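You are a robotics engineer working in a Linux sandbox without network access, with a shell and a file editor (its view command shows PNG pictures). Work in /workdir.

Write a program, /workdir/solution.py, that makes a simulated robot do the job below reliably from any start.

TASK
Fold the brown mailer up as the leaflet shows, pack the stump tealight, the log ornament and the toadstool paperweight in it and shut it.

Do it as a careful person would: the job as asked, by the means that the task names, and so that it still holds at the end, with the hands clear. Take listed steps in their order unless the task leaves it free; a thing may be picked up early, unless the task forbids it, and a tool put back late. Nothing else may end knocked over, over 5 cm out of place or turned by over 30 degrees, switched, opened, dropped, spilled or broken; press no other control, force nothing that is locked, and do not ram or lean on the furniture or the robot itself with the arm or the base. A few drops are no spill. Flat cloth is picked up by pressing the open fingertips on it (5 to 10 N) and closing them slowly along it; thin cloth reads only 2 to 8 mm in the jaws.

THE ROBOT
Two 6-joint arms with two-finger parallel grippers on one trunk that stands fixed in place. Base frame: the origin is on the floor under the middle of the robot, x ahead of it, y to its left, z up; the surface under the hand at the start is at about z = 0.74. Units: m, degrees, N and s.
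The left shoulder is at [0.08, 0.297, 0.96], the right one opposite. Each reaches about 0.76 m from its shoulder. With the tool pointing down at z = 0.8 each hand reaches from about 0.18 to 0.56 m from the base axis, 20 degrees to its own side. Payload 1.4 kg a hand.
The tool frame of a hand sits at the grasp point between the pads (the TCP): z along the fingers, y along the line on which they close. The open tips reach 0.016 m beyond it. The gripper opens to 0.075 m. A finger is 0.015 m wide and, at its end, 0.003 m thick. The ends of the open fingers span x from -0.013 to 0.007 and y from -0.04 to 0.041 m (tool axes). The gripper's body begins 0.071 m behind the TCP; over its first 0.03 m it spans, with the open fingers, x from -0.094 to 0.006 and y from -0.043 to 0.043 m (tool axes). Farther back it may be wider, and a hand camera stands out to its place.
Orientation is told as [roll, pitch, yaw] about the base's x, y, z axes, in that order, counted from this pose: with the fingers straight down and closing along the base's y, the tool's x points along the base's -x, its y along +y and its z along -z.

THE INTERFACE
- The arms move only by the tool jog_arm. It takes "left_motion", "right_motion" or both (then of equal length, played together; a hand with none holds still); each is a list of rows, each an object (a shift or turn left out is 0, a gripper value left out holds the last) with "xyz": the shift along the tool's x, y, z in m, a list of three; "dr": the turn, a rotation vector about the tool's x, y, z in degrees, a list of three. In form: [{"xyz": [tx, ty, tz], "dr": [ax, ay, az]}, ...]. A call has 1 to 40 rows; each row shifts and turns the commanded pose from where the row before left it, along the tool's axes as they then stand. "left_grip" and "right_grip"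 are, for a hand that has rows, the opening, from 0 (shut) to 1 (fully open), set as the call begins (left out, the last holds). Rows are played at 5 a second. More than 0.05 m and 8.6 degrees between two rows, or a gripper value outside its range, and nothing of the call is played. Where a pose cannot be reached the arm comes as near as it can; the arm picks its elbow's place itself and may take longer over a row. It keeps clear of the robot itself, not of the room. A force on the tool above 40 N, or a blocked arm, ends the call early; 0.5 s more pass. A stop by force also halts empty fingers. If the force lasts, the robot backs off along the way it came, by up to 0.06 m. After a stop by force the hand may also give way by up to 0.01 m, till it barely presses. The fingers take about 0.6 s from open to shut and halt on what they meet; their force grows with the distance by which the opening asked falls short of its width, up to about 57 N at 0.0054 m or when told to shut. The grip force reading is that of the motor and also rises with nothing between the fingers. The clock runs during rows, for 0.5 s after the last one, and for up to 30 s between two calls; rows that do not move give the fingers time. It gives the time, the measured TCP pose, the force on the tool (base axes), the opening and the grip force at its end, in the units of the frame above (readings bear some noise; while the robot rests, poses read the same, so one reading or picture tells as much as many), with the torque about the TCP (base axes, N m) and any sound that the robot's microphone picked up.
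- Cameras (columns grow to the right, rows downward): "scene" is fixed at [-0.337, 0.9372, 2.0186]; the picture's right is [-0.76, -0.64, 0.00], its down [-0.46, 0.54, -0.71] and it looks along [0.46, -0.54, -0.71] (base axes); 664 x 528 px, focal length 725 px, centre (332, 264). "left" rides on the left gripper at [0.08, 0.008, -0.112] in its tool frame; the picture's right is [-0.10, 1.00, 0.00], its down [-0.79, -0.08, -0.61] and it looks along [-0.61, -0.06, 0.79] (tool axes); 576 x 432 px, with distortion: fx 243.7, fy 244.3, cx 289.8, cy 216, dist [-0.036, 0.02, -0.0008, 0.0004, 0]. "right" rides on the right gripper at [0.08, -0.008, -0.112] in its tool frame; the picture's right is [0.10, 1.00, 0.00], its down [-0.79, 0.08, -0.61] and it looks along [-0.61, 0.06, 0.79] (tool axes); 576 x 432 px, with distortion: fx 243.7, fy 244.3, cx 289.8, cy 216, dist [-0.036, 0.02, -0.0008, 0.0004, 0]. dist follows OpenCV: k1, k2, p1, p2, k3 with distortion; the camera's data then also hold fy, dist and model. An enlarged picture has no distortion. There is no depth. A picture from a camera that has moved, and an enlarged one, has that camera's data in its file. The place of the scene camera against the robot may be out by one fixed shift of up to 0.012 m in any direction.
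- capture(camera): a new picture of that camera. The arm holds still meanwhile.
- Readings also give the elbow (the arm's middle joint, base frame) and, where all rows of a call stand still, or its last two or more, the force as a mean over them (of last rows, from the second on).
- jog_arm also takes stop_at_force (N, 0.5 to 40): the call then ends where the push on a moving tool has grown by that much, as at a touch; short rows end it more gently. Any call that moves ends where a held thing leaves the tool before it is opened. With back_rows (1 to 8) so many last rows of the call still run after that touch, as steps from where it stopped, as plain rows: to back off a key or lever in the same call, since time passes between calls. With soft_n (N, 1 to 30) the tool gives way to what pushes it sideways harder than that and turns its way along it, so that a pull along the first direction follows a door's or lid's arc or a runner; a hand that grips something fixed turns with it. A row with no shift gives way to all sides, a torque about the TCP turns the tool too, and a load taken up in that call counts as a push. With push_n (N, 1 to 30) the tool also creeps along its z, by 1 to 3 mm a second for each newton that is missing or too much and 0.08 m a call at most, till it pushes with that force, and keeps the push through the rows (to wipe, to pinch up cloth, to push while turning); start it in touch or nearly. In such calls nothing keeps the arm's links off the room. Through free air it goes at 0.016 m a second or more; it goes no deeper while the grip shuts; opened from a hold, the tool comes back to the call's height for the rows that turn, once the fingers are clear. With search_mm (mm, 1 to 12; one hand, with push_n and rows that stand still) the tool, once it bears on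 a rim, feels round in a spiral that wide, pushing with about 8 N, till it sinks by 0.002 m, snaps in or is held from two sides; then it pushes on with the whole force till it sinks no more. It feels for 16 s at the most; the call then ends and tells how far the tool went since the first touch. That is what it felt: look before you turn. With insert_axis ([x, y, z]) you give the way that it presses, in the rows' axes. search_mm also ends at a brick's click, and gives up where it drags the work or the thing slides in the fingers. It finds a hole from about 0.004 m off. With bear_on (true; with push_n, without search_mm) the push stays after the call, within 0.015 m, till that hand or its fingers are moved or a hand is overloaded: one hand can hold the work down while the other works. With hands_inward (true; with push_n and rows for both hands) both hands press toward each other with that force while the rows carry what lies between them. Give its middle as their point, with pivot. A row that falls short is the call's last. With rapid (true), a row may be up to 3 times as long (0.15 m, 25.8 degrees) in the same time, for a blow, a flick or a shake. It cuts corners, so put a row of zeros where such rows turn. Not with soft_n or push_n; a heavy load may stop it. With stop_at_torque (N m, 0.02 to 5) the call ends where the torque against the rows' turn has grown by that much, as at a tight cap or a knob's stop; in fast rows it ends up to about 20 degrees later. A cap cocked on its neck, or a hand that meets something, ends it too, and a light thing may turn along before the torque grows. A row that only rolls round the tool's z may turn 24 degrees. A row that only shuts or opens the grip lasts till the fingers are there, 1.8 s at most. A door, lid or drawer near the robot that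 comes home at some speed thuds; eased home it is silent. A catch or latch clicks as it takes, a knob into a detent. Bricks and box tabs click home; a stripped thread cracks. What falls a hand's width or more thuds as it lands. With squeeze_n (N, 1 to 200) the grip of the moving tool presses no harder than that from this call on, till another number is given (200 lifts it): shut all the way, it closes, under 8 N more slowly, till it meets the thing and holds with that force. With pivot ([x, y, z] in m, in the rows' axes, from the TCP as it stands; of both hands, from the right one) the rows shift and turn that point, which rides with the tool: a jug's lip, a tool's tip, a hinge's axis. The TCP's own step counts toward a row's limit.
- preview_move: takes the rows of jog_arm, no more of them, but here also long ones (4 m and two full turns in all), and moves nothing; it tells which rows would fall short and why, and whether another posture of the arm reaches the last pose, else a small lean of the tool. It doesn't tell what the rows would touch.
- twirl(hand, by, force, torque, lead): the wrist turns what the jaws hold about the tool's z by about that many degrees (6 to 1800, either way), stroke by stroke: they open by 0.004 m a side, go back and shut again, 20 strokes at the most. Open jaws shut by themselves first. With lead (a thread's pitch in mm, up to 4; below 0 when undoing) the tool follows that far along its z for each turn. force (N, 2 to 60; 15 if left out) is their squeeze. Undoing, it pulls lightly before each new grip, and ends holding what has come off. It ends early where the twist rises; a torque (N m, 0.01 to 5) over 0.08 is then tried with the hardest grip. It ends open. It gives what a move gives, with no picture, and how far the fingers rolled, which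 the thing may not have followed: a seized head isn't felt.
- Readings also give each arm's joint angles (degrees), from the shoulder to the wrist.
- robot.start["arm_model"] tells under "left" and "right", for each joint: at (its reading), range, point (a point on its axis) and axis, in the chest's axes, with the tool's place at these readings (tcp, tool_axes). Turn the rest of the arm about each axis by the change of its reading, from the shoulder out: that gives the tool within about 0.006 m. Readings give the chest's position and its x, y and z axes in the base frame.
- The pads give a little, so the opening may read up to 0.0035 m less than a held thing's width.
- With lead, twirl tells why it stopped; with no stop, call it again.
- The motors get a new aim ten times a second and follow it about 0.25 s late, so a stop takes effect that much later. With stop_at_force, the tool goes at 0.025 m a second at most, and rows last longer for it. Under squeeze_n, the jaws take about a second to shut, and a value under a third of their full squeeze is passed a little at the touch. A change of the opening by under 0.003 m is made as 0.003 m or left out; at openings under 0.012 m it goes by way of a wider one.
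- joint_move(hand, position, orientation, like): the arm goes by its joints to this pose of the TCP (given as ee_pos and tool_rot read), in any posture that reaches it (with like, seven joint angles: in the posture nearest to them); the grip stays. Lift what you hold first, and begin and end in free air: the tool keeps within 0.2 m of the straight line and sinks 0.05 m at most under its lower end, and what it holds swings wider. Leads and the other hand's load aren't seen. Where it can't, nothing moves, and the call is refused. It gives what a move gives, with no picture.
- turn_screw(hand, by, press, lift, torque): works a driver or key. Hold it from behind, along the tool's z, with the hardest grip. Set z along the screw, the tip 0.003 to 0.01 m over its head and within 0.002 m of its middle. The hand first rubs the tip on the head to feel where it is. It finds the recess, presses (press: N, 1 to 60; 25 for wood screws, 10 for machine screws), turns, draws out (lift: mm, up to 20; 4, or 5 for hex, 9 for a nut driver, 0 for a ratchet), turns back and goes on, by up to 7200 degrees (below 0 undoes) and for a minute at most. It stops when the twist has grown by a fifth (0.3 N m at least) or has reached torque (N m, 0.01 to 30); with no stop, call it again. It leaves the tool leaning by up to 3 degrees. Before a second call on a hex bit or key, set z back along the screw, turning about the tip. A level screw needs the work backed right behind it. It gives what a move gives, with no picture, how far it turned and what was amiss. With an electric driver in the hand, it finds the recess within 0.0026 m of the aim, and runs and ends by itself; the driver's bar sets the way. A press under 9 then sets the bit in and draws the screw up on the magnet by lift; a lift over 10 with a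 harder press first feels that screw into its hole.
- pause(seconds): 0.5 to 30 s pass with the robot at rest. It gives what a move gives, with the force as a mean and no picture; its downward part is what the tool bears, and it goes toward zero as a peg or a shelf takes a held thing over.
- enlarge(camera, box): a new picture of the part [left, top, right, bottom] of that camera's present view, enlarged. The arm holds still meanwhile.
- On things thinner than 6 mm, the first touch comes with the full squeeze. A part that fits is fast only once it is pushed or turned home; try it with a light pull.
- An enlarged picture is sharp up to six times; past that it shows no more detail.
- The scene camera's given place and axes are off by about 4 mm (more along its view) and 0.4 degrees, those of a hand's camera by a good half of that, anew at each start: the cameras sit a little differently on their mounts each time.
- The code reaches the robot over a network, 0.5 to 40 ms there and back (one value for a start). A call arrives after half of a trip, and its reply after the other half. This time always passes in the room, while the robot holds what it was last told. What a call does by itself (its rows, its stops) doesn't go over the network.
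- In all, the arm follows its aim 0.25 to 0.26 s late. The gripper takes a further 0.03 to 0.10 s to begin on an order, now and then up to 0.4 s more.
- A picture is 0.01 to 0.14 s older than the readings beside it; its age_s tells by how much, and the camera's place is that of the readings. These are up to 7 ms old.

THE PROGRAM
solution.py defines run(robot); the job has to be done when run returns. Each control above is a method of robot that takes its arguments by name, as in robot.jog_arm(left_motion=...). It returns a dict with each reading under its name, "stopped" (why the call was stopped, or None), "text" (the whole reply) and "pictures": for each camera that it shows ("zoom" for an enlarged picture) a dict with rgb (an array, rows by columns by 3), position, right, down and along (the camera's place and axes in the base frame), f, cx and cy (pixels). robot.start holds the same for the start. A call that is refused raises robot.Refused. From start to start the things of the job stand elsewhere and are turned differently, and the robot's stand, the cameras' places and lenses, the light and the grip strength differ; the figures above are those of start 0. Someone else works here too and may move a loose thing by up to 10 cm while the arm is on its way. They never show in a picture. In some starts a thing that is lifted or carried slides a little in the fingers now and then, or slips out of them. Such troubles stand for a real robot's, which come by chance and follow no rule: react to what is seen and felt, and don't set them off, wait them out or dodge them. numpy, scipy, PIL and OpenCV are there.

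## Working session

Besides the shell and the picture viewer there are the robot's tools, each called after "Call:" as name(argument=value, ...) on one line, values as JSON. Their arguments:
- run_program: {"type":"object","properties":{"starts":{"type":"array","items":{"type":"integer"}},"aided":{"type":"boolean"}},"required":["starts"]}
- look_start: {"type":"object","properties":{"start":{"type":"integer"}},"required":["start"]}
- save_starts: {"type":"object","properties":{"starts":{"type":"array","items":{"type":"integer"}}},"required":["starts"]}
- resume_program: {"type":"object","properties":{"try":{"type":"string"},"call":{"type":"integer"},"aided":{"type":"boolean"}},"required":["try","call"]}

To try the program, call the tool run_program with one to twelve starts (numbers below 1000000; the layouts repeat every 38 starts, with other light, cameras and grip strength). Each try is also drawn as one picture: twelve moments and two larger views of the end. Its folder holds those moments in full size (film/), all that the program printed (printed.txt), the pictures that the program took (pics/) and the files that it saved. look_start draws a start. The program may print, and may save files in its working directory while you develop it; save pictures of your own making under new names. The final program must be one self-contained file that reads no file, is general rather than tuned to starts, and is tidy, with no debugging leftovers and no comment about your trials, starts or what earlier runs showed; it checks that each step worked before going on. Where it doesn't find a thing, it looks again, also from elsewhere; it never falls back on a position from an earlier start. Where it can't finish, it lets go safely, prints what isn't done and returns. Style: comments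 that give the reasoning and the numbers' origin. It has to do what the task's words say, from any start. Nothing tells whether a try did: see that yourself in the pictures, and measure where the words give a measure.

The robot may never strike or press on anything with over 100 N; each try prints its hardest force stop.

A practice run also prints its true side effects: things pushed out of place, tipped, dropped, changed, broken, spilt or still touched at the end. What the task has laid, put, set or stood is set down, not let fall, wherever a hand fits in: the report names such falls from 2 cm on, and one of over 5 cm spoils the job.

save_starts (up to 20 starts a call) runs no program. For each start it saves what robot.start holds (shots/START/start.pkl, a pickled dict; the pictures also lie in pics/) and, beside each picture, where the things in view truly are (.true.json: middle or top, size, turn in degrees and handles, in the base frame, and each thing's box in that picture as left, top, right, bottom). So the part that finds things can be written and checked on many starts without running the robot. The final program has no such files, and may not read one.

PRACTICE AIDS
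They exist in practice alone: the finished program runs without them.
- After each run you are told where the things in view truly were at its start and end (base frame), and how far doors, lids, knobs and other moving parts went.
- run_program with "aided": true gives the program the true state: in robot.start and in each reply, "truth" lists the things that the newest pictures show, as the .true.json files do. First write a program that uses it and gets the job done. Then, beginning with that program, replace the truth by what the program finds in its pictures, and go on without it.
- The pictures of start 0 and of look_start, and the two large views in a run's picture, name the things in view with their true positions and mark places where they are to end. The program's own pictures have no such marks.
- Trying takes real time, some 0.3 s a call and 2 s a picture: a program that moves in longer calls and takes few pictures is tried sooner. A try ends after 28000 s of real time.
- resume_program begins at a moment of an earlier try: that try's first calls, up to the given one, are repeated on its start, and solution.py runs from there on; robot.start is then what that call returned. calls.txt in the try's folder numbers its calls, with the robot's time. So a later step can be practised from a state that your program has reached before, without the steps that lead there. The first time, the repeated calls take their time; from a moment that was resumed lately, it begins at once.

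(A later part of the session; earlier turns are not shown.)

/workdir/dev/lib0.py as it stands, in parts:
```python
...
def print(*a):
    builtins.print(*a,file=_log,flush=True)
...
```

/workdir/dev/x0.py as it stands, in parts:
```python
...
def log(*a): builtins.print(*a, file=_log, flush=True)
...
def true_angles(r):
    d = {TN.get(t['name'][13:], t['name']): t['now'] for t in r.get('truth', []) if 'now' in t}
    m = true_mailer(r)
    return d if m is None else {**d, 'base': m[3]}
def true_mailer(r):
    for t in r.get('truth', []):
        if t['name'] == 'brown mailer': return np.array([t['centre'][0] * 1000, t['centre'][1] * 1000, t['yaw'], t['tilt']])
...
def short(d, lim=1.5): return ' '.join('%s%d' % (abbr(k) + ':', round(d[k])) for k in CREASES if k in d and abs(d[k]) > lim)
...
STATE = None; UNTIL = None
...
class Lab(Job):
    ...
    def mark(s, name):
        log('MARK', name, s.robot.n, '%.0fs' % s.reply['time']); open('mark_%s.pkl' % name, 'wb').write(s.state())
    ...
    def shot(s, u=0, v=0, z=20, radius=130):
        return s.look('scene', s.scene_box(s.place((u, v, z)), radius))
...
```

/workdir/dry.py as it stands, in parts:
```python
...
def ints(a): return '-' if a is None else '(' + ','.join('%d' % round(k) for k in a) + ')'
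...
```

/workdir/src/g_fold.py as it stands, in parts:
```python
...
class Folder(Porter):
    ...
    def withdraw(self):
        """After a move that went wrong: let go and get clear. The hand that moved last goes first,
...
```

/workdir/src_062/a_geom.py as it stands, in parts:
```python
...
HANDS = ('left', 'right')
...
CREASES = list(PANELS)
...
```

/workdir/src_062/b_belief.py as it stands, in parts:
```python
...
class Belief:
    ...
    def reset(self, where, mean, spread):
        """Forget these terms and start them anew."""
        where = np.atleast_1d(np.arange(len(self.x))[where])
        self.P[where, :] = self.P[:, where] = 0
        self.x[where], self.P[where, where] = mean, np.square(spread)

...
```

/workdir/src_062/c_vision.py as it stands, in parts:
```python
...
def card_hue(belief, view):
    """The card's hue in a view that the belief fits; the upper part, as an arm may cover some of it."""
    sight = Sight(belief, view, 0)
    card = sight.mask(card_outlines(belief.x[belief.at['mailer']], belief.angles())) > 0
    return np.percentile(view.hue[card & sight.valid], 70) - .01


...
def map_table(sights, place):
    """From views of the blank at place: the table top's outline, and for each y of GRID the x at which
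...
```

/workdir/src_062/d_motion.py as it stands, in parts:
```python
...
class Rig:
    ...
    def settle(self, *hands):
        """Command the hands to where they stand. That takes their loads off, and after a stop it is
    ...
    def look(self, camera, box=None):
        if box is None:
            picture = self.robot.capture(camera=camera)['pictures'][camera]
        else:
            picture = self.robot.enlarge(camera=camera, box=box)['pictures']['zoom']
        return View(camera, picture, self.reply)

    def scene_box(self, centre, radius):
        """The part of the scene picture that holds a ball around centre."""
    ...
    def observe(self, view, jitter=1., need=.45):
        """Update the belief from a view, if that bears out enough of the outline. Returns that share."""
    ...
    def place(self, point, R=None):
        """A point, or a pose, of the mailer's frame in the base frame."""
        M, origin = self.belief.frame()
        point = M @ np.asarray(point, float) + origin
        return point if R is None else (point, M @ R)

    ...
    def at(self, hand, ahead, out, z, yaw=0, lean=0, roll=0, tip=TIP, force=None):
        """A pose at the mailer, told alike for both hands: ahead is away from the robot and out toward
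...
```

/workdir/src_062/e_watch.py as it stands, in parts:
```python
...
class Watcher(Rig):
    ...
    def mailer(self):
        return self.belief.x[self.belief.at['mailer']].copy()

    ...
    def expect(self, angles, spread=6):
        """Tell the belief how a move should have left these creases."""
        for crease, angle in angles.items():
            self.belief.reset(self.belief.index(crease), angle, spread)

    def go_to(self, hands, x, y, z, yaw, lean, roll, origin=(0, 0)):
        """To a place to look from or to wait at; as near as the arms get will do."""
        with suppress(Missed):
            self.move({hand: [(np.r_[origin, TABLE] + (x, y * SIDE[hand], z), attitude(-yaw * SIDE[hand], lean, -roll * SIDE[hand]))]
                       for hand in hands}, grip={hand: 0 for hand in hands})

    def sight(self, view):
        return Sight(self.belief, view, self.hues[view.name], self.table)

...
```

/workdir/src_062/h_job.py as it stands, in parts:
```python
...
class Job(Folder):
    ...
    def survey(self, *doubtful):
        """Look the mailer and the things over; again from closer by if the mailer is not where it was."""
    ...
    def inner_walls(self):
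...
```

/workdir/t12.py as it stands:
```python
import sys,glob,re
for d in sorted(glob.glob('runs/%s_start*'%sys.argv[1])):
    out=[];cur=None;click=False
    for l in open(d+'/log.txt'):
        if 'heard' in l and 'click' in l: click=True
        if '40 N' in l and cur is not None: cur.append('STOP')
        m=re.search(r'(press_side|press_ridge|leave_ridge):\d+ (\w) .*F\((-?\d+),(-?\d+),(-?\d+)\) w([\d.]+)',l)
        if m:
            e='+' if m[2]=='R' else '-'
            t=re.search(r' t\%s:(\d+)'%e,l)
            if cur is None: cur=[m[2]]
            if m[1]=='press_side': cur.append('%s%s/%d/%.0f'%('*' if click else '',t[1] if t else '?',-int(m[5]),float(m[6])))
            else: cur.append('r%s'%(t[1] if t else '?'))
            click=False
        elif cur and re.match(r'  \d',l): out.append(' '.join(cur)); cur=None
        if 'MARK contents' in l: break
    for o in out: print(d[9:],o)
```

```bash
cd /workdir; ./S 063; python3 t12.py 063; grep -n "overbend\|back_wall" runs/063_start1005/log.txt | cut -c1-220 | head -40
```

```text
063_start1003 [set_up#0] park:toa see#74:c99(-17,11,16) [walls#100] [all_ears#166] [outer_walls#198] [inner_walls#234] CC x2 [contents#312]
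063_start1005 [set_up#0] park:toa WD(park,park,take) !! SEARCH toadstool paperweight park:toa see#94:c99(8,22,-2) [walls#107] [all_ears#173] [outer_walls#205] [inner_walls#241] CC x2 [contents#315]
063_start1007 [set_up#0] park:stu park:toa [walls#90] #103:stopped in row 3 (right hand): force on tool passed its limit at 40 N  WD(start_walls) RETRY(front 1#116) #122:stopped in row 3 (right hand): force on tool passed its limit at 40 N  WD(start_walls) RETRY(front 2#135) #141:stopped in row 3 (right hand): force on tool passed its limit at 40 N  WD(start_walls) RETRY(front 3#154) [all_ears#214] [outer_walls#246] [inner_walls#282] CC x2 [contents#354]
063_start1010 [set_up#0] park:log park:stu WD(park,park,take) !! SEARCH stump tealight park:stu see#113:c99(-2,-5,10) see#126:c99(6,-16,17) [walls#139] [all_ears#208] [outer_walls#240] [inner_walls#276] CC x2 [contents#352]
start1003 R 82/2/44 68/3/11 68/27/10 68/26/10 68/28/10 68/29/10 69/32/10 *82/31/12 82/3/12 82/3/30 ?/0/30 r82 r82 r82 r82 r85 r84 r84
start1003 L 99/2/44 69/3/10 69/28/10 69/28/10 *83/26/11 83/6/12 83/4/30 ?/0/30 r83 r83 r83 r83 r94 r93 r93
start1005 R 72/1/44 68/4/11 67/28/10 67/28/10 67/28/10 79/27/11 *80/27/12 80/6/12 78/2/30 ?/-1/30 r78 r78 r78 r78 r78 r78
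start1005 L 98/1/44 69/3/10 69/25/10 *84/22/11 84/4/11 84/3/30 ?/0/30 r84 r84 r84 r89 r88 r88
start1007 R 77/1/44 67/3/11 67/27/11 *85/25/12 85/8/12 85/4/30 85/0/30 r85 r85 r85 r85 r94 r93 r93
start1007 L 92/-1/44 68/3/10 69/29/10 *88/26/12 89/8/12 88/5/29 ?/0/30 r88 r88 r88 r89 r88 r88
start1010 R 98/1/44 69/2/10 69/29/10 70/28/10 71/29/10 *83/25/11 83/5/11 83/3/30 ?/0/30 r83 r83 r83 r83 r92 r91 r91
start1010 L 70/1/44 68/4/11 68/26/10 79/25/12 *80/26/12 80/9/12 80/4/29 ?/-1/29 r80 r80 r80 r80 r83 r82 r82
89:  127s back_wall:131 L (0,32,18)>(-2,34,19) F(0,-1,-2) w0.0 | base:2 F:21 B:13 (401,28,178,2)
90:  131s back_wall:132 L (-31,70,-72)>(-2,36,-1) F(-2,-1,-19) w0.0 | F:21 B:13 (401,28,178,0)
91:  134s back_wall:133 R (0,250,12)>(1,254,12) F(-1,-2,1) w0.0 | F:21 B:13 (401,28,178,0)
92:  138s back_wall:134 R (0,46,53)>(4,51,57) F(0,-2,-3) w0.0 | F:21 B:91 (401,28,178,0)
93:  140s back_wall:135 R (-4,27,35)>(4,24,49) F(2,-3,-4) w0.0 | F:21 B:120 (401,28,178,0)
94:  140s overbend:136 R (-7,17,22)>(3,12,39) F(1,-2,-4) w0.0 | F:21 B:135 be+:-2 be-:-2 (401,28,178,0)
95:  141s overbend:137 R (-12,18,4)>(3,9,35) F(1,-3,-8) w0.0 | F:21 B:140 be+:-10 be-:-10 (401,28,178,0)
96:  142s overbend:138 R (-19,27,-19)>(3,5,29) F(-1,-4,-12) w0.0 | F:21 B:146 be+:-24 be-:-24 (401,29,178,0)
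97:  143s overbend:139 R (-24,36,-35)>(3,4,26) F(1,-3,-15) w0.0 | F:21 B:149 lid:-4 be+:-33 be-:-33 (401,29,178,0)
98:  144s overbend:140 R (-29,42,-43)>(2,2,22) F(3,-3,-15) w0.0 | F:21 B:153 lid:-11 be+:-51 be-:-51 (401,29,178,0)
99:  148s overbend:141 R (0,72,43)>(1,71,39) F(0,-1,0) w0.0 | F:21 B:83 be+:-23 be-:-23 (401,29,178,0)
100:  149s back_wall:142 R (0,200,100)>(-2,202,97) F(1,0,1) w0.0 | F:21 B:83 be+:-23 be-:-23 (401,29,178,0)
101:  151s back_wall:143 L (0,100,60)>(-1,99,58) F(0,1,1) w0.0 | F:21 B:83 (401,29,178,0)
109:  169s overbend:152 L (50,15,17)>(59,23,30) F(0,-5,-5) w0.0 | F:135 B:77 be+:-23 be-:-23 (401,28,178,0)
110:  170s overbend:153 L (45,14,-3)>(59,22,27) F(0,-6,-8) w0.0 | F:138 B:77 fe+:-7 be+:-23 fe-:-7 be-:-23 (401,28,178,0)
111:  171s overbend:154 L (39,19,-27)>(59,20,23) F(-1,-8,-12) w0.0 | F:144 B:77 fe+:-19 be+:-23 fe-:-19 be-:-23 (401,28,178,0)
112:  172s overbend:155 L (34,25,-44)>(58,19,20) F(2,-8,-16) w0.0 | F:147 B:77 fe+:-27 be+:-23 fe-:-27 be-:-23 (401,28,178,0)
113:  175s overbend:156 L (60,72,43)>(61,72,40) F(-1,1,-1) w0.0 | F:81 B:77 fe+:-10 be+:-23 fe-:-10 be-:-23 (401,28,178,0)
```

```bash
cd /workdir; sed -n 1,400p runs/062_start1005/calls.txt | awk 'NR>225 && NR<330' | cut -c1-170; cat runs/062_start1005/printed.txt
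```

```text
226 343.2 s jog_arm
227 346.5 s jog_arm
228 349.0 s jog_arm
229 350.3 s jog_arm
230 351.8 s jog_arm
231 353.4 s jog_arm
232 354.9 s jog_arm
233 356.4 s jog_arm
234 357.9 s jog_arm
235 359.4 s jog_arm
236 361.5 s jog_arm
237 362.6 s jog_arm
238 365.2 s jog_arm
239 366.9 s jog_arm
240 368.0 s jog_arm
241 369.7 s jog_arm
242 371.2 s jog_arm
243 371.2 s enlarge
244 371.3 s capture
245 371.3 s capture
246 373.8 s jog_arm
247 375.1 s jog_arm
248 377.6 s jog_arm
249 379.6 s jog_arm
250 382.6 s jog_arm
251 384.3 s jog_arm
252 386.4 s jog_arm
253 388.2 s jog_arm
254 390.3 s jog_arm
255 393.0 s jog_arm
256 394.3 s jog_arm
257 397.6 s jog_arm
258 400.4 s jog_arm
259 401.7 s jog_arm
260 403.2 s jog_arm
261 404.7 s jog_arm
262 406.2 s jog_arm
263 407.7 s jog_arm
264 409.3 s jog_arm
265 410.8 s jog_arm
266 412.9 s jog_arm
267 414.0 s jog_arm
268 416.5 s jog_arm
269 418.3 s jog_arm
270 419.4 s jog_arm
271 421.1 s jog_arm
272 422.6 s jog_arm
273 422.6 s enlarge
274 422.6 s capture
275 422.7 s capture
276 425.2 s jog_arm
277 426.5 s jog_arm
278 429.0 s jog_arm
279 430.7 s jog_arm
280 433.9 s jog_arm
281 435.6 s jog_arm
282 437.7 s jog_arm
283 439.5 s jog_arm
284 441.6 s jog_arm
285 444.4 s jog_arm
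286 445.7 s jog_arm
287 449.2 s jog_arm
288 451.9 s jog_arm
289 453.2 s jog_arm
290 454.7 s jog_arm
291 456.2 s jog_arm
292 457.8 s jog_arm
293 459.3 s jog_arm
294 461.2 s jog_arm
295 462.3 s jog_arm
296 464.8 s jog_arm
297 466.6 s jog_arm
298 467.7 s jog_arm
299 469.4 s jog_arm
300 470.9 s jog_arm
301 470.9 s enlarge
302 471.0 s capture
303 471.0 s capture
304 473.4 s jog_arm
305 474.8 s jog_arm
306 477.3 s jog_arm
307 479.0 s jog_arm
308 481.9 s jog_arm
309 483.6 s jog_arm
310 485.8 s jog_arm
311 487.6 s jog_arm
312 489.7 s jog_arm
313 492.6 s jog_arm
314 493.9 s jog_arm
315 497.4 s jog_arm
316 500.1 s jog_arm
317 501.4 s jog_arm
318 502.9 s jog_arm
319 504.5 s jog_arm
320 506.0 s jog_arm
321 507.5 s jog_arm
322 509.5 s jog_arm
323 510.6 s jog_arm
324 513.2 s jog_arm
325 514.9 s jog_arm
326 516.0 s jog_arm
327 517.8 s jog_arm
328 519.3 s jog_arm
329 519.4 s enlarge
Could not roll the inner walls down.
Not done: the inner walls, the packing, the lid's wings, shutting the lid
```

```bash
cd /workdir; ./G 063_start1007 'TRY start' 70 | cut -c1-200; cat mont.py | head -30; ls runs/062_start1005/pics | grep png | tail -45 | tr '\n' ' '
```

```text
TRY start the front and back walls 0 90
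start_walls:91 L (-28,72,14)>(-27,71,17) F(-1,0,-1) w60.2  (377,-36,-2,0)
start_walls:92 L (-75,98,-39)>(-30,71,4) F(0,-5,-21) w60.2  (377,-36,-2,0)
SEE 93  0.80 0.71 card98 (379,-34,-2) moved (0,0,0) base=0/0 B=0/0 err 
catch_edge:95 R (-28,107,16)>(-28,107,18) F(1,0,-2) w24.9  (377,-36,-2,0)
catch_edge:96 R (-30,110,1)>(-30,109,4) F(2,-2,-3) w24.9  (377,-36,-2,0)
catch_edge:97 R (-20,57,23)>(-28,97,6) F(1,-9,-1) w25.8  (377,-36,-2,0)
start_walls:98 R (-29,7,131)>(-32,37,128) F(2,-4,0) w24.9 base:29 F:11 B:29 (377,-29,-2,29)
start_walls:99 R (-28,104,94)>(-28,104,93) F(-2,1,0) w24.9 base:8 F:5 B:8 (377,-36,-2,8)
SEE 100  0.80 0.74 card98 (379,-34,-2) moved (1,0,0) base=8/8 B=8/8 err 
start_walls:102 R (-28,133,24)>(-28,133,24) F(1,1,0) w40.0 base:8 F:5 B:8 (377,-36,-2,8)
!! #103 jog_arm 3 stopped in row 3 (right hand): the force on the tool passed its limit at 40 N (the readings are from after the stop); the commanded pose is now the measured one
start_walls:104 R (-22,91,21)>(-23,91,21) F(-1,0,-1) w40.0 base:8 F:5 B:8 (377,-36,-2,8)
!! WITHDRAW ['act:2172', 'start_walls:1550', 'move:2144', 'move:854']
withdraw:106 R (-23,91,21)>(-23,88,28) F(0,-2,-3) w55.7 base:8 F:5 B:8 (377,-36,-2,8)
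withdraw:107 R (-23,138,46)>(-25,137,45) F(0,1,0) w56.0 base:8 F:5 B:8 (377,-36,-2,8)
withdraw:108 R (-23,138,117)>(-25,137,115) F(-1,0,2) w56.0 base:8 F:5 B:8 (377,-36,-2,8)
withdraw:110 L (-27,68,8)>(-27,68,8) F(0,0,0) w75.0 base:8 F:5 B:8 (377,-36,-2,8)
withdraw:111 L (-27,68,8)>(-27,68,8) F(0,0,0) w75.0 base:8 F:5 B:8 (377,-36,-2,8)
withdraw:112 L (-27,68,110)>(-27,68,106) F(1,0,2) w75.0 base:8 F:5 B:8 (377,-36,-2,8)
stand_by:113 L (-39,219,200)>(-39,217,196) F(0,1,0) w75.0 R (-21,221,200)>(-21,221,198) F(-2,-1,0) w56.0 base:8 F:5 B:8 (377,-36,-2,8)
SEE 114  0.87 0.65 0.66 card98 (379,-34,-2) moved (0,0,0) base=8/8 B=8/8 F=3/5 err 
TRY start the front and back walls 1 116
start_walls:117 L (-28,72,14)>(-28,72,17) F(2,-2,-1) w59.9 base:8 F:5 B:8 (377,-36,-2,8)
start_walls:118 L (-75,98,-39)>(-30,72,4) F(0,-6,-23) w59.9 base:8 F:5 B:8 (377,-36,-2,8)
SEE 119  0.82 0.65 card98 (379,-34,-2) moved (0,0,0) base=8/8 B=8/8 err 
start_walls:121 R (-28,133,26)>(-28,133,27) F(0,-1,-1) w40.0 base:8 F:5 B:8 (377,-36,-2,8)
!! #122 jog_arm 3 stopped in row 3 (right hand): the force on the tool passed its limit at 40 N (the readings are from after the stop); the commanded pose is now the measured one
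start_walls:123 R (-28,90,20)>(-28,90,20) F(0,1,0) w40.0 base:8 F:5 B:8 (377,-36,-2,8)
!! WITHDRAW ['act:2172', 'start_walls:1550', 'move:2144', 'move:854']
withdraw:125 R (-28,90,20)>(-28,88,27) F(0,-1,-3) w55.7 base:8 F:5 B:8 (377,-36,-2,8)
withdraw:126 R (-28,137,45)>(-30,136,44) F(1,0,0) w56.0 base:8 F:5 B:8 (377,-36,-2,8)
withdraw:127 R (-28,137,117)>(-28,136,115) F(0,1,2) w56.0 base:8 F:5 B:8 (377,-36,-2,8)
withdraw:129 L (-26,70,8)>(-26,71,8) F(0,0,0) w75.0 base:8 F:5 B:8 (377,-36,-2,8)
withdraw:130 L (-26,70,8)>(-26,71,8) F(1,0,-1) w75.0 base:8 F:5 B:8 (377,-36,-2,8)
withdraw:131 L (-26,70,110)>(-28,70,106) F(1,-2,2) w75.0 base:8 F:5 B:8 (377,-36,-2,8)
stand_by:132 L (-39,219,200)>(-38,219,197) F(0,1,0) w75.0 R (-21,221,200)>(-21,221,198) F(-2,-1,-1) w56.0 base:8 F:5 B:8 (377,-36,-2,8)
SEE 133  0.87 0.64 0.68 card99 (379,-34,-2) moved (0,0,0) base=8/8 B=8/8 F=4/5 err 
TRY start the front and back walls 2 135
start_walls:136 L (-28,72,14)>(-26,71,16) F(2,-1,-1) w59.9 base:8 F:5 B:8 (377,-36,-2,8)
start_walls:137 L (-75,98,-39)>(-30,72,4) F(-1,-4,-24) w59.9 base:8 F:5 B:8 (377,-36,-2,8)
SEE 138  0.82 0.65 card98 (379,-34,-2) moved (0,0,0) base=8/8 B=8/8 err 
start_walls:140 R (-28,132,26)>(-30,132,27) F(2,1,-2) w40.0 base:8 F:5 B:8 (377,-36,-2,8)
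!! #141 jog_arm 3 stopped in row 3 (right hand): the force on the tool passed its limit at 40 N (the readings are from after the stop); the commanded pose is now the measured one
start_walls:142 R (-28,100,20)>(-28,100,20) F(0,0,0) w40.0 base:8 F:5 B:8 (378,-37,-2,8)
!! WITHDRAW ['act:2172', 'start_walls:1550', 'move:2144', 'move:854']
withdraw:144 R (-28,100,20)>(-29,98,27) F(0,-1,-3) w55.7 base:8 F:5 B:8 (378,-37,-2,8)
withdraw:145 R (-29,147,45)>(-30,147,43) F(0,2,1) w56.0 base:8 F:5 B:8 (378,-37,-2,8)
withdraw:146 R (-29,147,117)>(-29,146,115) F(-2,-1,2) w56.0 base:8 F:5 B:8 (378,-37,-2,8)
withdraw:148 L (-25,69,8)>(-25,70,8) F(0,0,0) w75.0 base:8 F:5 B:8 (378,-37,-2,8)
withdraw:149 L (-25,70,8)>(-25,70,8) F(-1,0,0) w75.0 base:8 F:5 B:8 (378,-37,-2,8)
withdraw:150 L (-25,70,110)>(-26,70,106) F(0,0,1) w75.0 base:8 F:5 B:8 (378,-37,-2,8)
stand_by:151 L (-38,219,200)>(-38,219,196) F(-3,1,-1) w75.0 R (-21,221,200)>(-21,220,198) F(0,0,1) w56.0 base:8 F:5 B:8 (378,-37,-2,8)
SEE 152  0.88 0.64 0.67 card99 (379,-34,-2) moved (0,0,0) base=8/8 B=8/8 F=3/5 err 
TRY start the front and back walls 3 154
start_walls:155 L (-28,72,14)>(-28,71,17) F(0,0,0) w59.9 base:8 F:5 B:8 (378,-37,-2,8)
start_walls:156 L (-75,98,-40)>(-31,72,4) F(1,-5,-22) w59.9 base:8 F:5 B:8 (378,-37,-2,8)
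SEE 157  0.83 0.66 card99 (379,-34,-2) moved (0,0,0) base=8/8 B=8/8 err 
start_walls:159 R (-28,132,27)>(-27,132,28) F(-1,0,0) w40.0 base:8 F:5 B:8 (378,-37,-2,8)
start_walls:160 R (-28,81,18)>(-27,82,20) F(-2,-1,0) w40.0 base:8 F:5 B:8 (378,-37,-2,8)
start_walls:161 R (-28,81,18)>(-28,79,23) F(0,-1,-1) w2.5 base:5 F:21 B:5 (378,-37,-2,5)
start_walls:162 L (-28,97,90)>(-29,98,87) F(0,0,0) w59.9 base:5 F:20 B:9 (378,-37,-2,5)
start_walls:163 R (-32,77,13)>(-29,70,22) F(0,-3,-3) w2.5 F:49 B:9 (377,-34,-2,0)
start_walls:164 R (-28,78,14)>(-29,77,17) F(1,1,-2) w2.5 base:2 F:26 B:10 (376,-33,-2,2)
start_walls:165 R (-28,78,14)>(-29,77,17) F(0,1,0) w25.5 base:5 F:21 B:10 (376,-33,-2,5)
start_walls:166 R (-28,122,38)>(-30,122,34) F(1,1,1) w25.5 base:2 F:21 B:10 (376,-33,-2,2)
stand_by:167 L (-38,219,200)>(-39,218,198) F(0,0,1) w59.9 R (-21,221,200)>(-21,220,198) F(-1,0,1) w25.5 base:2 F:21 B:10 (376,-33,-2,2)
SEE 168  0.87 0.64 0.72 card99 (377,-30,-2) moved (-2,4,0) base=2/2 B=10/10 F=20/21 err 
TRY fold the back wall up 0 170
back_wall:171 R (0,32,18)>(0,33,19) F(1,-1,-1) w0.0 base:2 F:21 B:10 (376,-33,-2,2)
back_wall:172 R (-31,72,-68)>(-2,34,1) F(0,-2,-19) w0.0 F:21 B:10 (376,-33,-2,0)
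import sys,cv2,numpy as np,glob
# usage: mont.py run cols gain scale pics...
def mont(files,cols,gain=1,scale=1,out='v/a.png'):
    t=[]
    for f in files:
        im=cv2.imread(f); im=(255*np.clip(im/255.*gain,0,1)**0.8).astype(np.uint8)
        im=cv2.resize(im,(int(664*scale),int(528*scale)),interpolation=cv2.INTER_AREA)
        cv2.putText(im,f.split('/')[-1][:-4],(4,16),0,.5,(0,255,255),1); t.append(im)
    while len(t)%cols: t.append(t[0]*0)
    cv2.imwrite(out,np.vstack([np.hstack(t[k:k+cols]) for k in range(0,len(t),cols)]))
if __name__=='__main__':
    run=sorted(glob.glob('runs/*'))[-1] if sys.argv[1]=='last' else glob.glob('runs/'+sys.argv[1]+'*')[0]
    fs=[]
    for p in sys.argv[5:]: fs+=sorted(f for f in glob.glob(run+'/'+(p if '/' in p else 'pics/'+p)+'*.png') if '/000_' not in f or p.startswith('000'))
    mont(fs,int(sys.argv[2]),float(sys.argv[3]),float(sys.argv[4]))
129_left.png 130_right.png 147_zoom.png 148_left.png 149_right.png 160_zoom.png 161_left.png 162_right.png 179_zoom.png 180_left.png 181_right.png 197_zoom.png 198_left.png 199_right.png 209_zoom.png 210_left.png 218_zoom.png 219_left.png 220_right.png 229_zoom.png 230_right.png 237_zoom.png 238_left.png 239_right.png 278_zoom.png 279_left.png 280_right.png 310_zoom.png 311_left.png 312_right.png 340_zoom.png 341_left.png 342_right.png 370_zoom.png 371_left.png 372_right.png 382_zoom.png 383_left.png 384_right.png 413_zoom.png 414_left.png 415_right.png 447_zoom.png 448_left.png 449_right.png 
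```

```bash
cd /workdir; python3 mont.py 062_start1005 3 1.2 0.8 237 239 278 279 280 310 340 370 447
```

```text
(no output)
```

View /workdir/v/a.png

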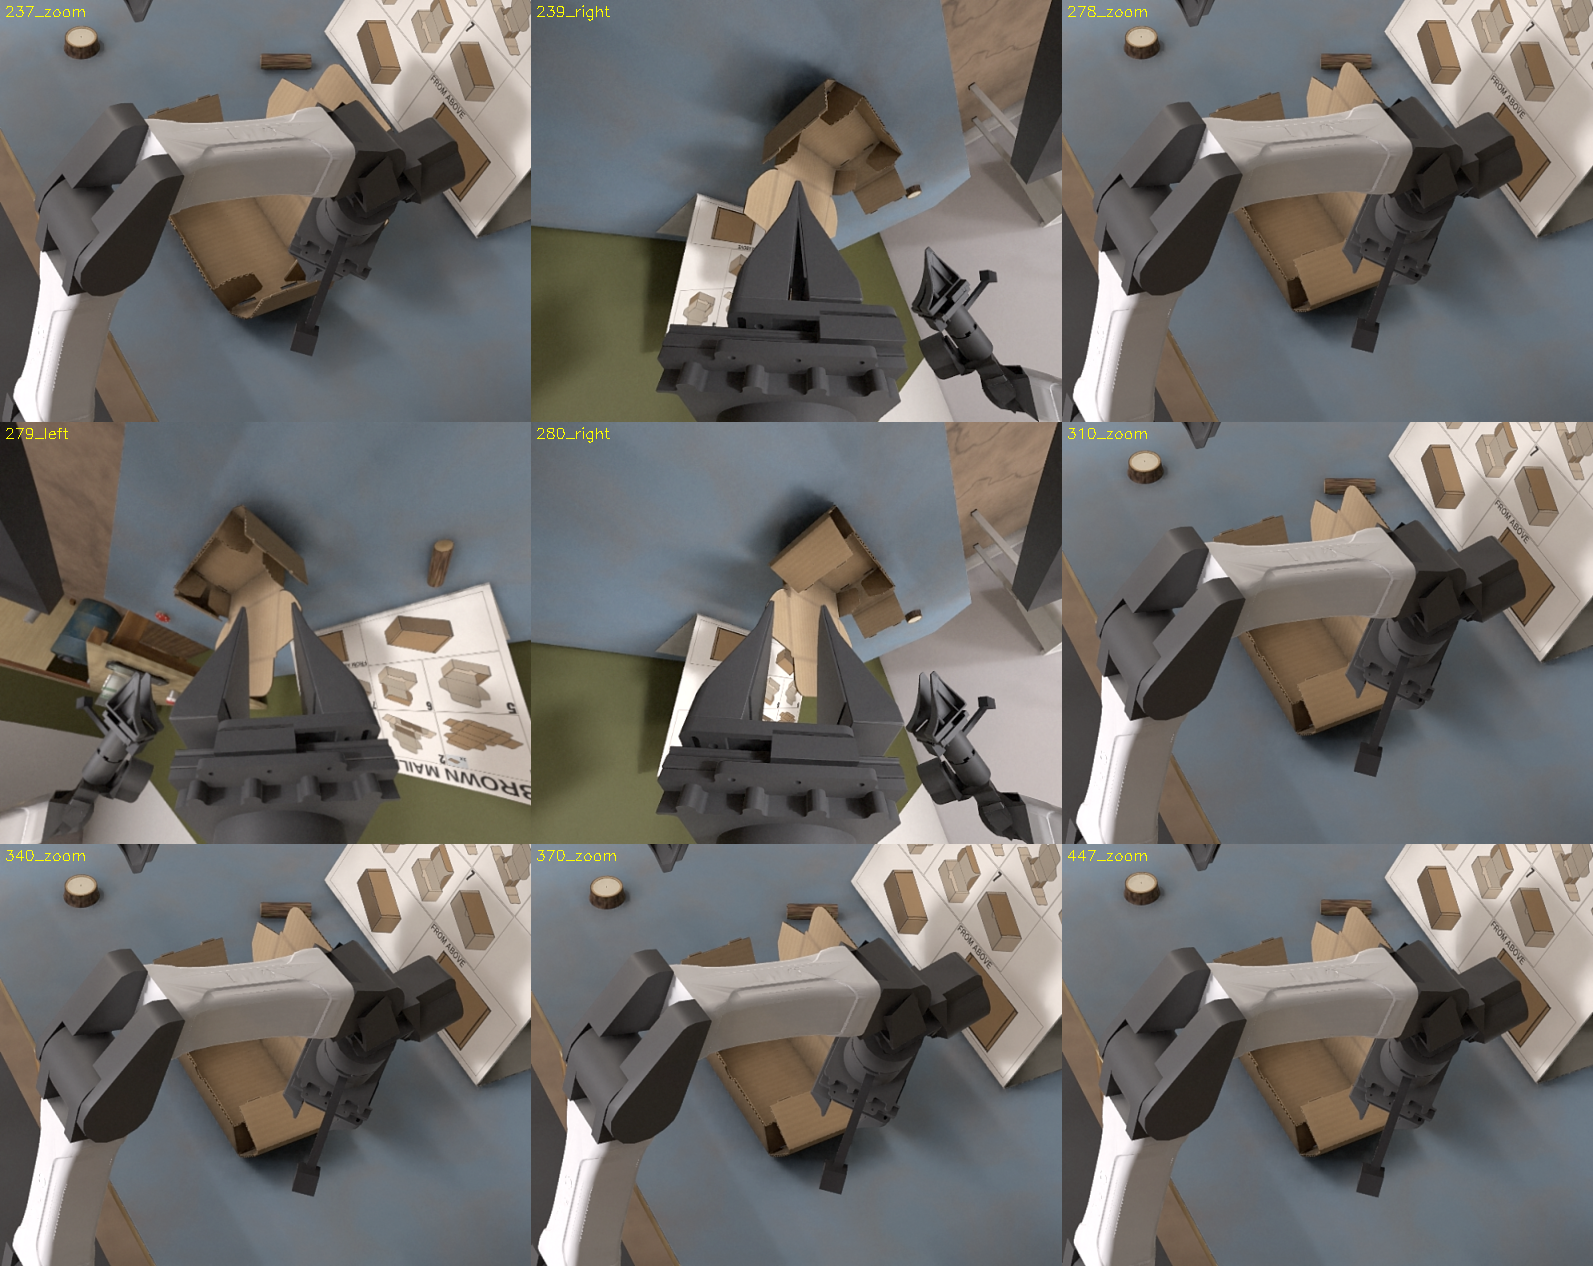

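```bash
cd /workdir; cat src/e_watch.py; cat src/b_belief.py; grep -n "enlarge" runs/062_start1005/calls.txt | tr '\n' ' '
```

```text
# --------------------------------------------------------------------- looking

# Hand poses as (x, y to the hand's own side, height, inward yaw, lean, inward roll).
# Round the blank, in attitudes like those of the work, to measure the arms' errors:
CALIBRATION = ((-40, 160, 130, 45, 0, 0), (30, 160, 70, 95, 0, -20), (-20, 140, 60, 80, 25, 15),
               (-50, 140, 70, 30, 25, -25), (-40, 90, 70, -15, 10, 25), (10, 130, 60, 5, -5, -5))
# High over the table's sides. Between them, these show it all to the hands' cameras and the scene camera:
LOOKOUTS = ((300, 400, 210, 20, 0, 0), (380, 340, 240, -25, 20, 0), (420, 270, 240, 25, 35, 0), (330, 290, 230, 70, 10, 0))


class Watcher(Rig):
    """The robot with what it has seen of the table, the mailer and the three things."""

    def __init__(self, robot):
        super().__init__(robot)
        self.hues, self.things = {}, {}
        self.lost, self.packed = set(SHAPES), set()
        self.table = self.rear = None

    @property
    def mailer(self):
        return self.belief.x[self.belief.at['mailer']].copy()

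    def angle(self, crease):
        return self.belief.x[self.belief.index(crease)]

    def expect(self, angles, spread=6):
        """Tell the belief how a move should have left these creases."""
        for crease, angle in angles.items():
            self.belief.reset(self.belief.index(crease), angle, spread)

    def go_to(self, hands, x, y, z, yaw, lean, roll, origin=(0, 0)):
        """To a place to look from or to wait at; as near as the arms get will do."""
        with suppress(Missed):
            self.move({hand: [(np.r_[origin, TABLE] + (x, y * SIDE[hand], z), attitude(-yaw * SIDE[hand], lean, -roll * SIDE[hand]))]
                       for hand in hands}, grip={hand: 0 for hand in hands})

    def sight(self, view):
        return Sight(self.belief, view, self.hues[view.name], self.table)

    def blank_places(self):
        """Places where the flat blank seems to lie. The arms hide other parts of it from the scene camera
        at each lookout, so those pictures are pooled; if that fails, the hands' cameras look."""
        scenes = []
        for lookout in LOOKOUTS:
            self.go_to(HANDS, *lookout)
            scenes.append(self.look('scene'))
            share, place = find_blank(self.belief, scenes)
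            if share > .4 or lookout is LOOKOUTS[-1]:
                yield place
        for lookout in LOOKOUTS:
            self.go_to(HANDS, *lookout)
            yield max(find_blank(self.belief, [self.look(hand)]) for hand in HANDS)[1]

    def calibrate(self):
        """Find the blank and measure the arms' errors on it."""
        for x, y, yaw in self.blank_places():
            belief = self.belief
            belief.reset(belief.at['mailer'], (x, y, wrap(yaw + 90) - 90), [12, 12, 2])
            self.observe(self.look('scene'))
            close = self.look('scene', self.scene_box(self.place((0, 70, 0)), 230))
            self.observe(close)
            hues = {'scene': [card_hue(belief, close)], 'left': [], 'right': []}
            origin = self.place((0, 50, 0))[:2].clip((390, -40), (420, 50))
            for pose in CALIBRATION:
                self.go_to(HANDS, *pose, origin)
                for hand in HANDS:
                    view = self.look(hand)
                    if self.observe(view) >= .45:
                        hues[hand].append(card_hue(belief, view))
            if all(len(hues[hand]) >= 4 for hand in HANDS):
                self.hues = {camera: np.median(values) for camera, values in hues.items()}
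                return
            self.belief = Belief()
        raise Failed('find the flat mailer')

    def explore(self):
        """Map the table and find the three things."""
        views = []
        for lookout in LOOKOUTS[::-1]:
            self.go_to(HANDS, *lookout)
            views += [self.look(camera) for camera in ('scene', *HANDS)]
        self.table, self.rear = map_table([self.sight(view) for view in views], self.mailer)
        self.note_things(views)
        for name in SHAPES:
            if name not in self.things and not self.search(name):
                raise Failed('find the ' + name)

    def note_things(self, views):
        """Take each thing's place from the view that shows it best. A scrap of card may look like one,
        so a new place counts only once the old one was seen empty. Returns the names of those seen."""
        sights = [self.sight(view) for view in views]
        for name, place in self.things.items():
            core = laid((SHAPES[name] + 10 * UP) / 2, place)
            if min(sight.samples(core).mean() for sight in sights) < -.7:
                self.lost.add(name)
        outlines, best = card_outlines(self.mailer, self.belief.angles()), {}
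        for sight in sights:
            for name, (quality, place) in find_things(sight, outlines).items():
                if name not in self.packed and quality > best.get(name, (0,))[0]:
                    if name in self.lost or np.linalg.norm(place[:2] - self.things[name][:2]) < 25:
                        best[name] = quality, place
        self.things.update({name: place for name, (_, place) in best.items()})
        self.lost -= set(best)
        return list(best)

    def note_packed(self, name):
        del self.things[name]
        self.packed.add(name)

    def search(self, name):
        """Look for a thing all over the table. False if it is nowhere."""
        for lookout in LOOKOUTS:
            self.go_to(HANDS, *lookout)
            if name in self.note_things([self.look(camera) for camera in ('scene', *HANDS)]):
                return True
        return False

    def measure(self, *doubtful, hands=HANDS):
        """Update the mailer's place and creases from the scene camera and these hands' cameras. The
        doubtful creases may stand anyhow; those in a tuple have turned alike. Returns the views and
        the share of the mailer, as it is now believed to be, where they show card."""
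        belief = self.belief
        views = [self.look('scene', self.scene_box(self.place((0, 40, 40)), 260))] + [self.look(hand) for hand in hands]
        sights = [self.sight(view) for view in views]
        areas = [sight.scale(self.place((0, 0, 0))) ** 2 for sight in sights]
        terms, where = np.eye(len(belief.x)), belief.at['mailer']
        slides = terms[where] * [[1], [1], [.5]]
        groups = [[belief.index(crease) for crease in np.atleast_1d(group)] for group in doubtful]

        def cover(x):       # in mm2, less a toll on each crease that stands otherwise than expected
            outlines = card_outlines(x[where], belief.angles(x))
            toll = np.minimum(20 * abs(x - belief.x)[belief.at['creases']], 500).sum()
            return sum(sight.cover(outlines) * area for sight, area in zip(sights, areas)) - toll

        def fit(place):
            x = belief.x.copy()
            x[where] = place
            x = climb(cover, x, slides)
            for group in groups:
                least = -36 if 'ear' in CREASES[group[0] - belief.at['creases'].start] else 0
                x = max([x] + [np.where(terms[group].any(0), angle, x) for angle in range(least, 109, 9)], key=cover)
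            return climb(cover, x, np.r_[slides, [terms[group].sum(0) for group in groups] or slides[:0]])

        x = fit(self.mailer)
        if on_card(sights, card_points(x[where], belief.angles(x))) < .93:
            x = max([x] + [fit(place) for place in likely_places(sights, self.mailer, belief.angles())], key=cover)
        belief.reset(where, x[where], [4, 4, 1.5])
        for crease, angle in belief.angles().items():
            if abs(angle) > 3:          # a crease that was bent has some 20 degrees of play
                belief.loosen(belief.index(crease), 1.5)
        for group in groups:
            belief.reset(group, x[group], 6)
        for view in views:
            self.observe(view, need=.3)
        return views, on_card(sights, card_points(self.mailer, belief.angles()))


# ------------------------------------------------- what is known of the errors

def tool_reading(reply, hand):
    roll, pitch, yaw = reply[hand + '_tool_rot']
    return np.array(reply[hand + '_ee_pos']) * 1000, rz(yaw) @ ry(pitch) @ rx(roll) @ DOWNWARD


def hinge_twist(point, axis):
    """(w, v) such that a point X moves by w x X + v for each degree about this axis."""
    return np.radians(np.r_[axis, cross(point, axis)])


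class Belief:
    """A Gaussian over the arms' and cameras' errors, the mailer's place and its crease angles.

    The hands lie several degrees off their readings, mostly through offsets of the joints and
    flex under the arm's weight. Every picture of the mailer, whose shape is known, measures that."""

    def __init__(self):
        terms = [('scene', 0, [5, 5, 7, .5, .5, .5]),           # shift and turn, as the cameras are specified
                 ('jitter', 0, [1] * 6),                        # what is left over, anew for each picture
                 ('mailer', 0, [300, 300, 180]),
                 ('creases', 0, [.2] * len(CREASES))]
        for hand in HANDS:
            terms += [(hand + ' offset', 0, [3] * 6),
                      (hand + ' flex', [0, .05, 0, .55, .75, 2], [.01, .1, .1, .3, .3, 1]),     # degrees per N m
                      (hand + ' foot', [0, 0, 0, 0, -.6, 0], [9, 7, 5, .4, .4, .01]),
                      (hand + ' mount', 0, [1.5, 1.5, 2.5, .2, .2, .2])]
        self.at, means, spreads = {}, [], []
        for name, mean, spread in terms:
            self.at[name] = slice(len(means), len(means) + len(spread))
            means += list(np.broadcast_to(mean, len(spread)))
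            spreads += spread
        self.x, self.P = np.array(means, float), np.diag(np.square(spreads))

    def index(self, crease):
        return self.at['creases'].start + CREASES.index(crease)

    def reset(self, where, mean, spread):
        """Forget these terms and start them anew."""
        where = np.atleast_1d(np.arange(len(self.x))[where])
        self.P[where, :] = self.P[:, where] = 0
        self.x[where], self.P[where, where] = mean, np.square(spread)

    def loosen(self, where, spread):
        where = np.atleast_1d(np.arange(len(self.x))[where])
        self.P[where, where] += np.square(spread)

    def angles(self, x=None):
        return dict(zip(CREASES, (self.x if x is None else x)[self.at['creases']]))

    def frame(self, x=None):
        """The mailer's (R, t) in the base frame."""
        cx, cy, yaw = (self.x if x is None else x)[self.at['mailer']]
        return rz(yaw), np.array([cx, cy, TABLE])

    def arm_error(self, hand, p, R, x):
        """The rigid motion (Q, t) from the read to the true hand, and its twists by the terms."""
        twists = np.zeros((len(x), 6))
        solution = joints(hand, p, R)
        if solution is None:
            return np.eye(3), np.zeros(3), twists
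        _, points, axes = solution
        # The links' weights in N, where they act, and the last joint that carries each.
        weights = ((14.4, points[1:3].mean(0), 1), (9.6, points[2:4].mean(0), 2), (4.6, points[3:5].mean(0), 3),
                   (3.9, points[4], 4), (7.4, p + R @ [-40, 0, -100], 5))
        foot = x[self.at[hand + ' foot']]
        Q = turn(foot[3:])
        t = points[0] - Q @ points[0] + foot[:3]
        twists[self.at[hand + ' foot']] = np.r_[np.eye(6)[3:], [hinge_twist(points[0], a) for a in np.eye(3)]]
        for j, (offset, flex) in enumerate(zip(x[self.at[hand + ' offset']], x[self.at[hand + ' flex']])):
            torque = sum(-w * cross(c - points[j], UP) @ axes[j] for w, c, last in weights if last >= j) / 1000
            twist = hinge_twist(Q @ points[j] + t, Q @ axes[j])
            twists[self.at[hand + ' offset'].start + j] = twist
            twists[self.at[hand + ' flex'].start + j] = twist * torque
            step = turn(axes[j] * (offset + flex * torque))
            Q, t = Q @ step, t + Q @ (points[j] - step @ points[j])
        return Q, t, twists

    def true_pose(self, hand, p, R):
        Q, t, _ = self.arm_error(hand, p, R, self.x)
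        return Q @ p + t, Q @ R

    def read_pose(self, hand, p, R):
        """The reading at which the hand truly has this pose."""
        guess = p, R
        for _ in range(4):
            Q, t, _ = self.arm_error(hand, *guess, self.x)
            guess = Q.T @ (p - t), Q.T @ R
        return guess

    def camera(self, view, x):
        """The true place and axes of a view's camera, and their twists by the terms."""
        if view.name == 'scene':
            Q, t, twists = np.eye(3), np.zeros(3), np.zeros((len(x), 6))
        else:
            Q, t, twists = self.arm_error(view.name, *view.tool, x)
        c, R = Q @ view.position + t, Q @ view.axes
        for term in ('scene' if view.name == 'scene' else view.name + ' mount', 'jitter'):
            error = x[self.at[term]]
            c, R = c + R @ error[:3], R @ turn(error[3:])
            twists[self.at[term]] = np.r_[np.c_[np.zeros((3, 3)), R.T], [hinge_twist(c, a) for a in R.T]]
        return c, R, twists

    def panels(self, x):
        """Per panel its (R, t) in the base frame and its twists by the terms."""
        M, origin = self.frame(x)
        slide = np.zeros((len(x), 6))
        slide[self.at['mailer']] = [*np.eye(6)[3:5], hinge_twist(origin, UP)]
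        placed = {}
        for name, (R, t) in fold(self.angles(x)).items():
            R, t = M @ R, M @ t + origin
            parent, point, axis, _ = PANELS[name]
            twists = (placed[parent][2] if parent else slide).copy()
            twists[self.index(name)] = hinge_twist(R @ point + t, R @ axis)
            placed[name] = R, t, twists
        return placed
6:6 4.3 s enlarge 42:42 30.1 s enlarge 60:60 50.7 s enlarge 72:72 63.9 s enlarge 77:77 70.0 s enlarge 84:84 80.3 s enlarge 95:95 95.4 s enlarge 112:112 125.4 s enlarge 127:127 156.4 s enlarge 138:138 176.0 s enlarge 154:154 210.9 s enlarge 170:170 245.1 s enlarge 180:180 262.1 s enlarge 188:188 277.6 s enlarge 198:198 294.2 s enlarge 206:206 309.4 s enlarge 243:243 371.2 s enlarge 273:273 422.6 s enlarge 301:301 470.9 s enlarge 329:329 519.4 s enlarge 340:340 534.4 s enlarge 370:370 585.4 s enlarge 402:402 634.6 s enlarge 
```

```bash
cd /workdir; cat > dev/re1.py <<'E'
def recal(s, robot):
    b = s.belief; t = true_angles(robot.start); log('TRUTH', short(t), true_mailer(robot.start))
    s.settle(*HANDS)
    for cam in ('scene', 'left', 'right'): s.look(cam)
    t = dict(s.robot.angles); m = true_mailer(s.robot.last); log('TRUTH', short(t), m)
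    for cam in ('scene', 'left', 'right'):
        s.look(cam)
        if true_mailer(s.robot.last) is not None: m = true_mailer(s.robot.last)
    b.reset(b.at['mailer'], m[:3], [1, 1, .7]); s.expect({k: v for k, v in t.items() if k in CREASES}, .7)
    s.observe(s.look('scene')); close = s.look('scene', s.scene_box(s.place((0, 70, 0)), 230)); s.observe(close)
    hues = {'scene': [card_hue(b, close)], 'left': [], 'right': []}
    for pose in ((-30, 220, 200, 45, 25, 15), (-20, 230, 150, 80, 25, 15), (-60, 220, 130, 30, 25, -15), (-40, 220, 130, 0, 10, 35), (-60, 170, 150, 5, 35, 5), (-60, 180, 140, 85, 35, 5), (-30, 220, 200, 45, 25, 15)):
        s.go_to(HANDS, *pose, m[:2])
        for hand in HANDS:
            v = s.look(hand)
            if s.observe(v) >= .45: hues[hand].append(card_hue(b, v))
    s.hues = {c: np.median(v) for c, v in hues.items()}; log('CAL', s.shares, ints(s.mailer), ints(m))
    s.table = np.array([(200, -600), (800, -600), (800, 600), (200, 600)], float)
    views = [s.look(c) for c in ('scene', *HANDS)]
    s.table, s.rear = map_table([s.sight(v) for v in views], s.mailer)
    s.lid_hand, s.front_hand = 'right', 'left'
    s.second = s.mailer.copy(); s.first = s.mailer.copy()
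    s.step = 4; s.mark('inner_walls')
def run(robot):
    s = Lab(robot)
    try:
        if not STATE: recal(s, robot)
        s.survey()
        s.inner_walls(); s.shot(0, 0, 50, 120); log('DONE', short(s.robot.angles))
    except Failed as e: s.withdraw(); log('FAILED', e); print('FAILED', e)
    except Exception: log('CRASH', traceback.format_exc()); print('CRASH')
E
grep -n "def map_table" -A32 src/c_vision.py; ./build.sh re1
```

```text
340:def map_table(sights, place):
341-    """From views of the blank at place: the table top's outline, and for each y of GRID the x at which
342-    the free top ends, at the leaflet's foot or else at the wall."""
343-    bare = np.zeros(GRID.shape[:2], np.uint8)
344-    for sight in sights:
345-        tone, seen = sight.on_grid(sight.tone)
346-        bare |= seen & (tone < .2)
347-    bare = cv2.morphologyEx(bare, cv2.MORPH_OPEN, disc(10))
348-    blank = np.zeros_like(bare)
349-    for outline in card_outlines(place, {}):
350-        cv2.fillPoly(blank, [np.round((outline[:, :2] - GRID[0, 0]) / CELL)[:, ::-1].astype(np.int32)], 1)
351-    # Close the holes that the blank and the things leave; other blue things in the room stay apart.
352-    labels = cv2.connectedComponents(cv2.morphologyEx(bare | blank, cv2.MORPH_CLOSE, disc(45), borderValue=0))[1]
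353-    top = labels == np.median(labels[blank > 0])
354-    corners = cv2.convexHull(GRID[top & (bare > 0)].astype(np.float32))[:, 0]
355-    outline = np.pad(rim(corners.astype(float), 20)[0], ((0, 0), (0, 1)), constant_values=TABLE)
356-    return outline, np.where(~top & (GRID[..., 0] > 520), GRID[..., 0], GRID[-1, 0, 0]).min(0)
357-
358-
359-def find_things(sight, mailer):
360-    """name: (quality, (x, y, yaw)) for the things that a view shows on the table beside the mailer's outlines."""
361-    view = sight.view
362-    known = sight.valid & (cv2.dilate(sight.mask(mailer), np.ones((7, 7))) == 0)
363-    sight.evidence = sight.evidence * known
364-    # Each thing fills a disc of 8 mm radius, and none reaches a ring of 50 mm.
365-    evidence, seen = sight.on_grid(sight.evidence, 10)
366-    core, around = (cv2.filter2D(evidence * seen, -1, kernel / kernel.sum()) for kernel in (disc(8), disc(55) - np.pad(disc(45), 2)))
367-    promise = np.where((core > .5) & (around < -.3), core - around, 0)
368-    found = {}
369-    for _ in range(8):
370-        if promise.max() == 0:
371-            break
372-        spot = GRID[np.unravel_index(promise.argmax(), promise.shape)]
```

Call:
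resume_program(try="062_start1005", call=245, aided=true)

```text
start 1005: the program ran to its end; ended at 373 s after 3 calls; force stops 0; side effects: none; picture: runs/064_start1005/film.png
truly, at the start (base frame, m): brown mailer middle [0.407, 0.131, 0.741], turned 176.0 degrees; stump tealight middle [0.396, 0.419, 0.75], turned 46.0 degrees; brown mailer inside top [0.407, 0.127, 0.743], turned 176.0 degrees; log ornament middle [0.639, 0.258, 0.75], turned -26.0 degrees; toadstool paperweight middle [0.38, -0.246, 0.75], turned -31.0 degrees; brown mailer right lid wing middle [0.293, -0.028, 0.741], turned to 0.0 degrees (shut 90.0, open 0.0); brown mailer right back ear middle [0.288, 0.056, 0.741], turned to 0.0 degrees (shut 90.0, open 0.0); brown mailer lid middle [0.396, -0.034, 0.741], turned to -0.0 degrees (shut 90.0, open 0.0); brown mailer tuck flap middle [0.391, -0.112, 0.741], turned to -0.0 degrees (shut 90.0, open 0.0); brown mailer back wall middle [0.402, 0.047, 0.741], turned to -0.0 degrees (shut 90.0, open 0.0); brown mailer right front ear middle [0.3, 0.22, 0.741], turned to -0.0 degrees (shut 90.0, open 0.0); brown mailer right outer wall middle [0.285, 0.139, 0.741], turned to -0.0 degrees (shut 90.0, open 0.0); brown mailer right wall top middle [0.252, 0.141, 0.741], turned to -0.0 degrees (shut 90.0, open 0.0); brown mailer right inner wall middle [0.22, 0.143, 0.741], turned to -0.0 degrees (shut 90.0, open 0.0); brown mailer front wall middle [0.413, 0.214, 0.741], turned to 0.0 degrees (shut 90.0, open 0.0); brown mailer left lid wing middle [0.499, -0.042, 0.741], turned to 0.0 degrees (shut 90.0, open 0.0)
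truly, at the end (base frame, m): brown mailer middle [0.434, -0.004, 0.741], turned -91.0 degrees; stump tealight middle [0.396, 0.419, 0.75], turned 46.0 degrees; brown mailer inside top [0.438, -0.004, 0.743], turned -91.0 degrees; log ornament middle [0.639, 0.258, 0.75], turned -26.0 degrees; toadstool paperweight middle [0.403, -0.39, 0.75], turned -31.0 degrees; brown mailer left inner wall middle [0.436, 0.15, 0.812], turned to 17.0 degrees (shut 90.0, open 0.0); brown mailer right wall top middle [0.432, -0.134, 0.791], turned to 39.8 degrees (shut 90.0, open 0.0); brown mailer right lid wing middle [0.506, -0.108, 0.852], turned to 1.4 degrees (shut 90.0, open 0.0); brown mailer left lid wing middle [0.509, 0.099, 0.852], turned to 0.1 degrees (shut 90.0, open 0.0); brown mailer left wall top middle [0.436, 0.137, 0.782], turned to 12.5 degrees (shut 90.0, open 0.0); brown mailer right inner wall middle [0.432, -0.107, 0.805], turned to 66.8 degrees (shut 90.0, open 0.0); brown mailer right outer wall middle [0.432, -0.116, 0.764], turned to 50.6 degrees (shut 90.0, open 0.0); brown mailer left outer wall middle [0.435, 0.113, 0.76], turned to 39.5 degrees (shut 90.0, open 0.0); brown mailer right front ear middle [0.398, -0.094, 0.773], turned to 88.7 degrees (shut 90.0, open 0.0); brown mailer left front ear middle [0.401, 0.088, 0.773], turned to 88.2 degrees (shut 90.0, open 0.0); brown mailer right back ear middle [0.469, -0.097, 0.773], turned to 83.0 degrees (shut 90.0, open 0.0)
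truly, parts that move: brown mailer right lid wing turns from 90 (shut) to 0 (open) degrees: 0 at the start, 0 to 13.3 on the way, 1.4 at the end; brown mailer right back ear turns from 90 (shut) to 0 (open) degrees: 0 at the start, -26.4 to 163.4 on the way, 83 at the end; brown mailer lid turns from 90 (shut) to 0 (open) degrees: -0 at the start, -0.8 to 0.9 on the way, -0.2 at the end; brown mailer tuck flap turns from 90 (shut) to 0 (open) degrees: -0 at the start, -0 to 1 on the way, 0.9 at the end; brown mailer back wall turns from 90 (shut) to 0 (open) degrees: -0 at the start, -0.1 to 146.2 on the way, 79.5 at the end; brown mailer right front ear turns from 90 (shut) to 0 (open) degrees: -0 at the start, -27.9 to 172 on the way, 88.7 at the end; brown mailer right outer wall turns from 90 (shut) to 0 (open) degrees: -0 at the start, -0 to 93.8 on the way, 50.6 at the end; brown mailer right wall top turns from 90 (shut) to 0 (open) degrees: -0 at the start, -0 to 75.6 on the way, 39.8 at the end
CRASH
```

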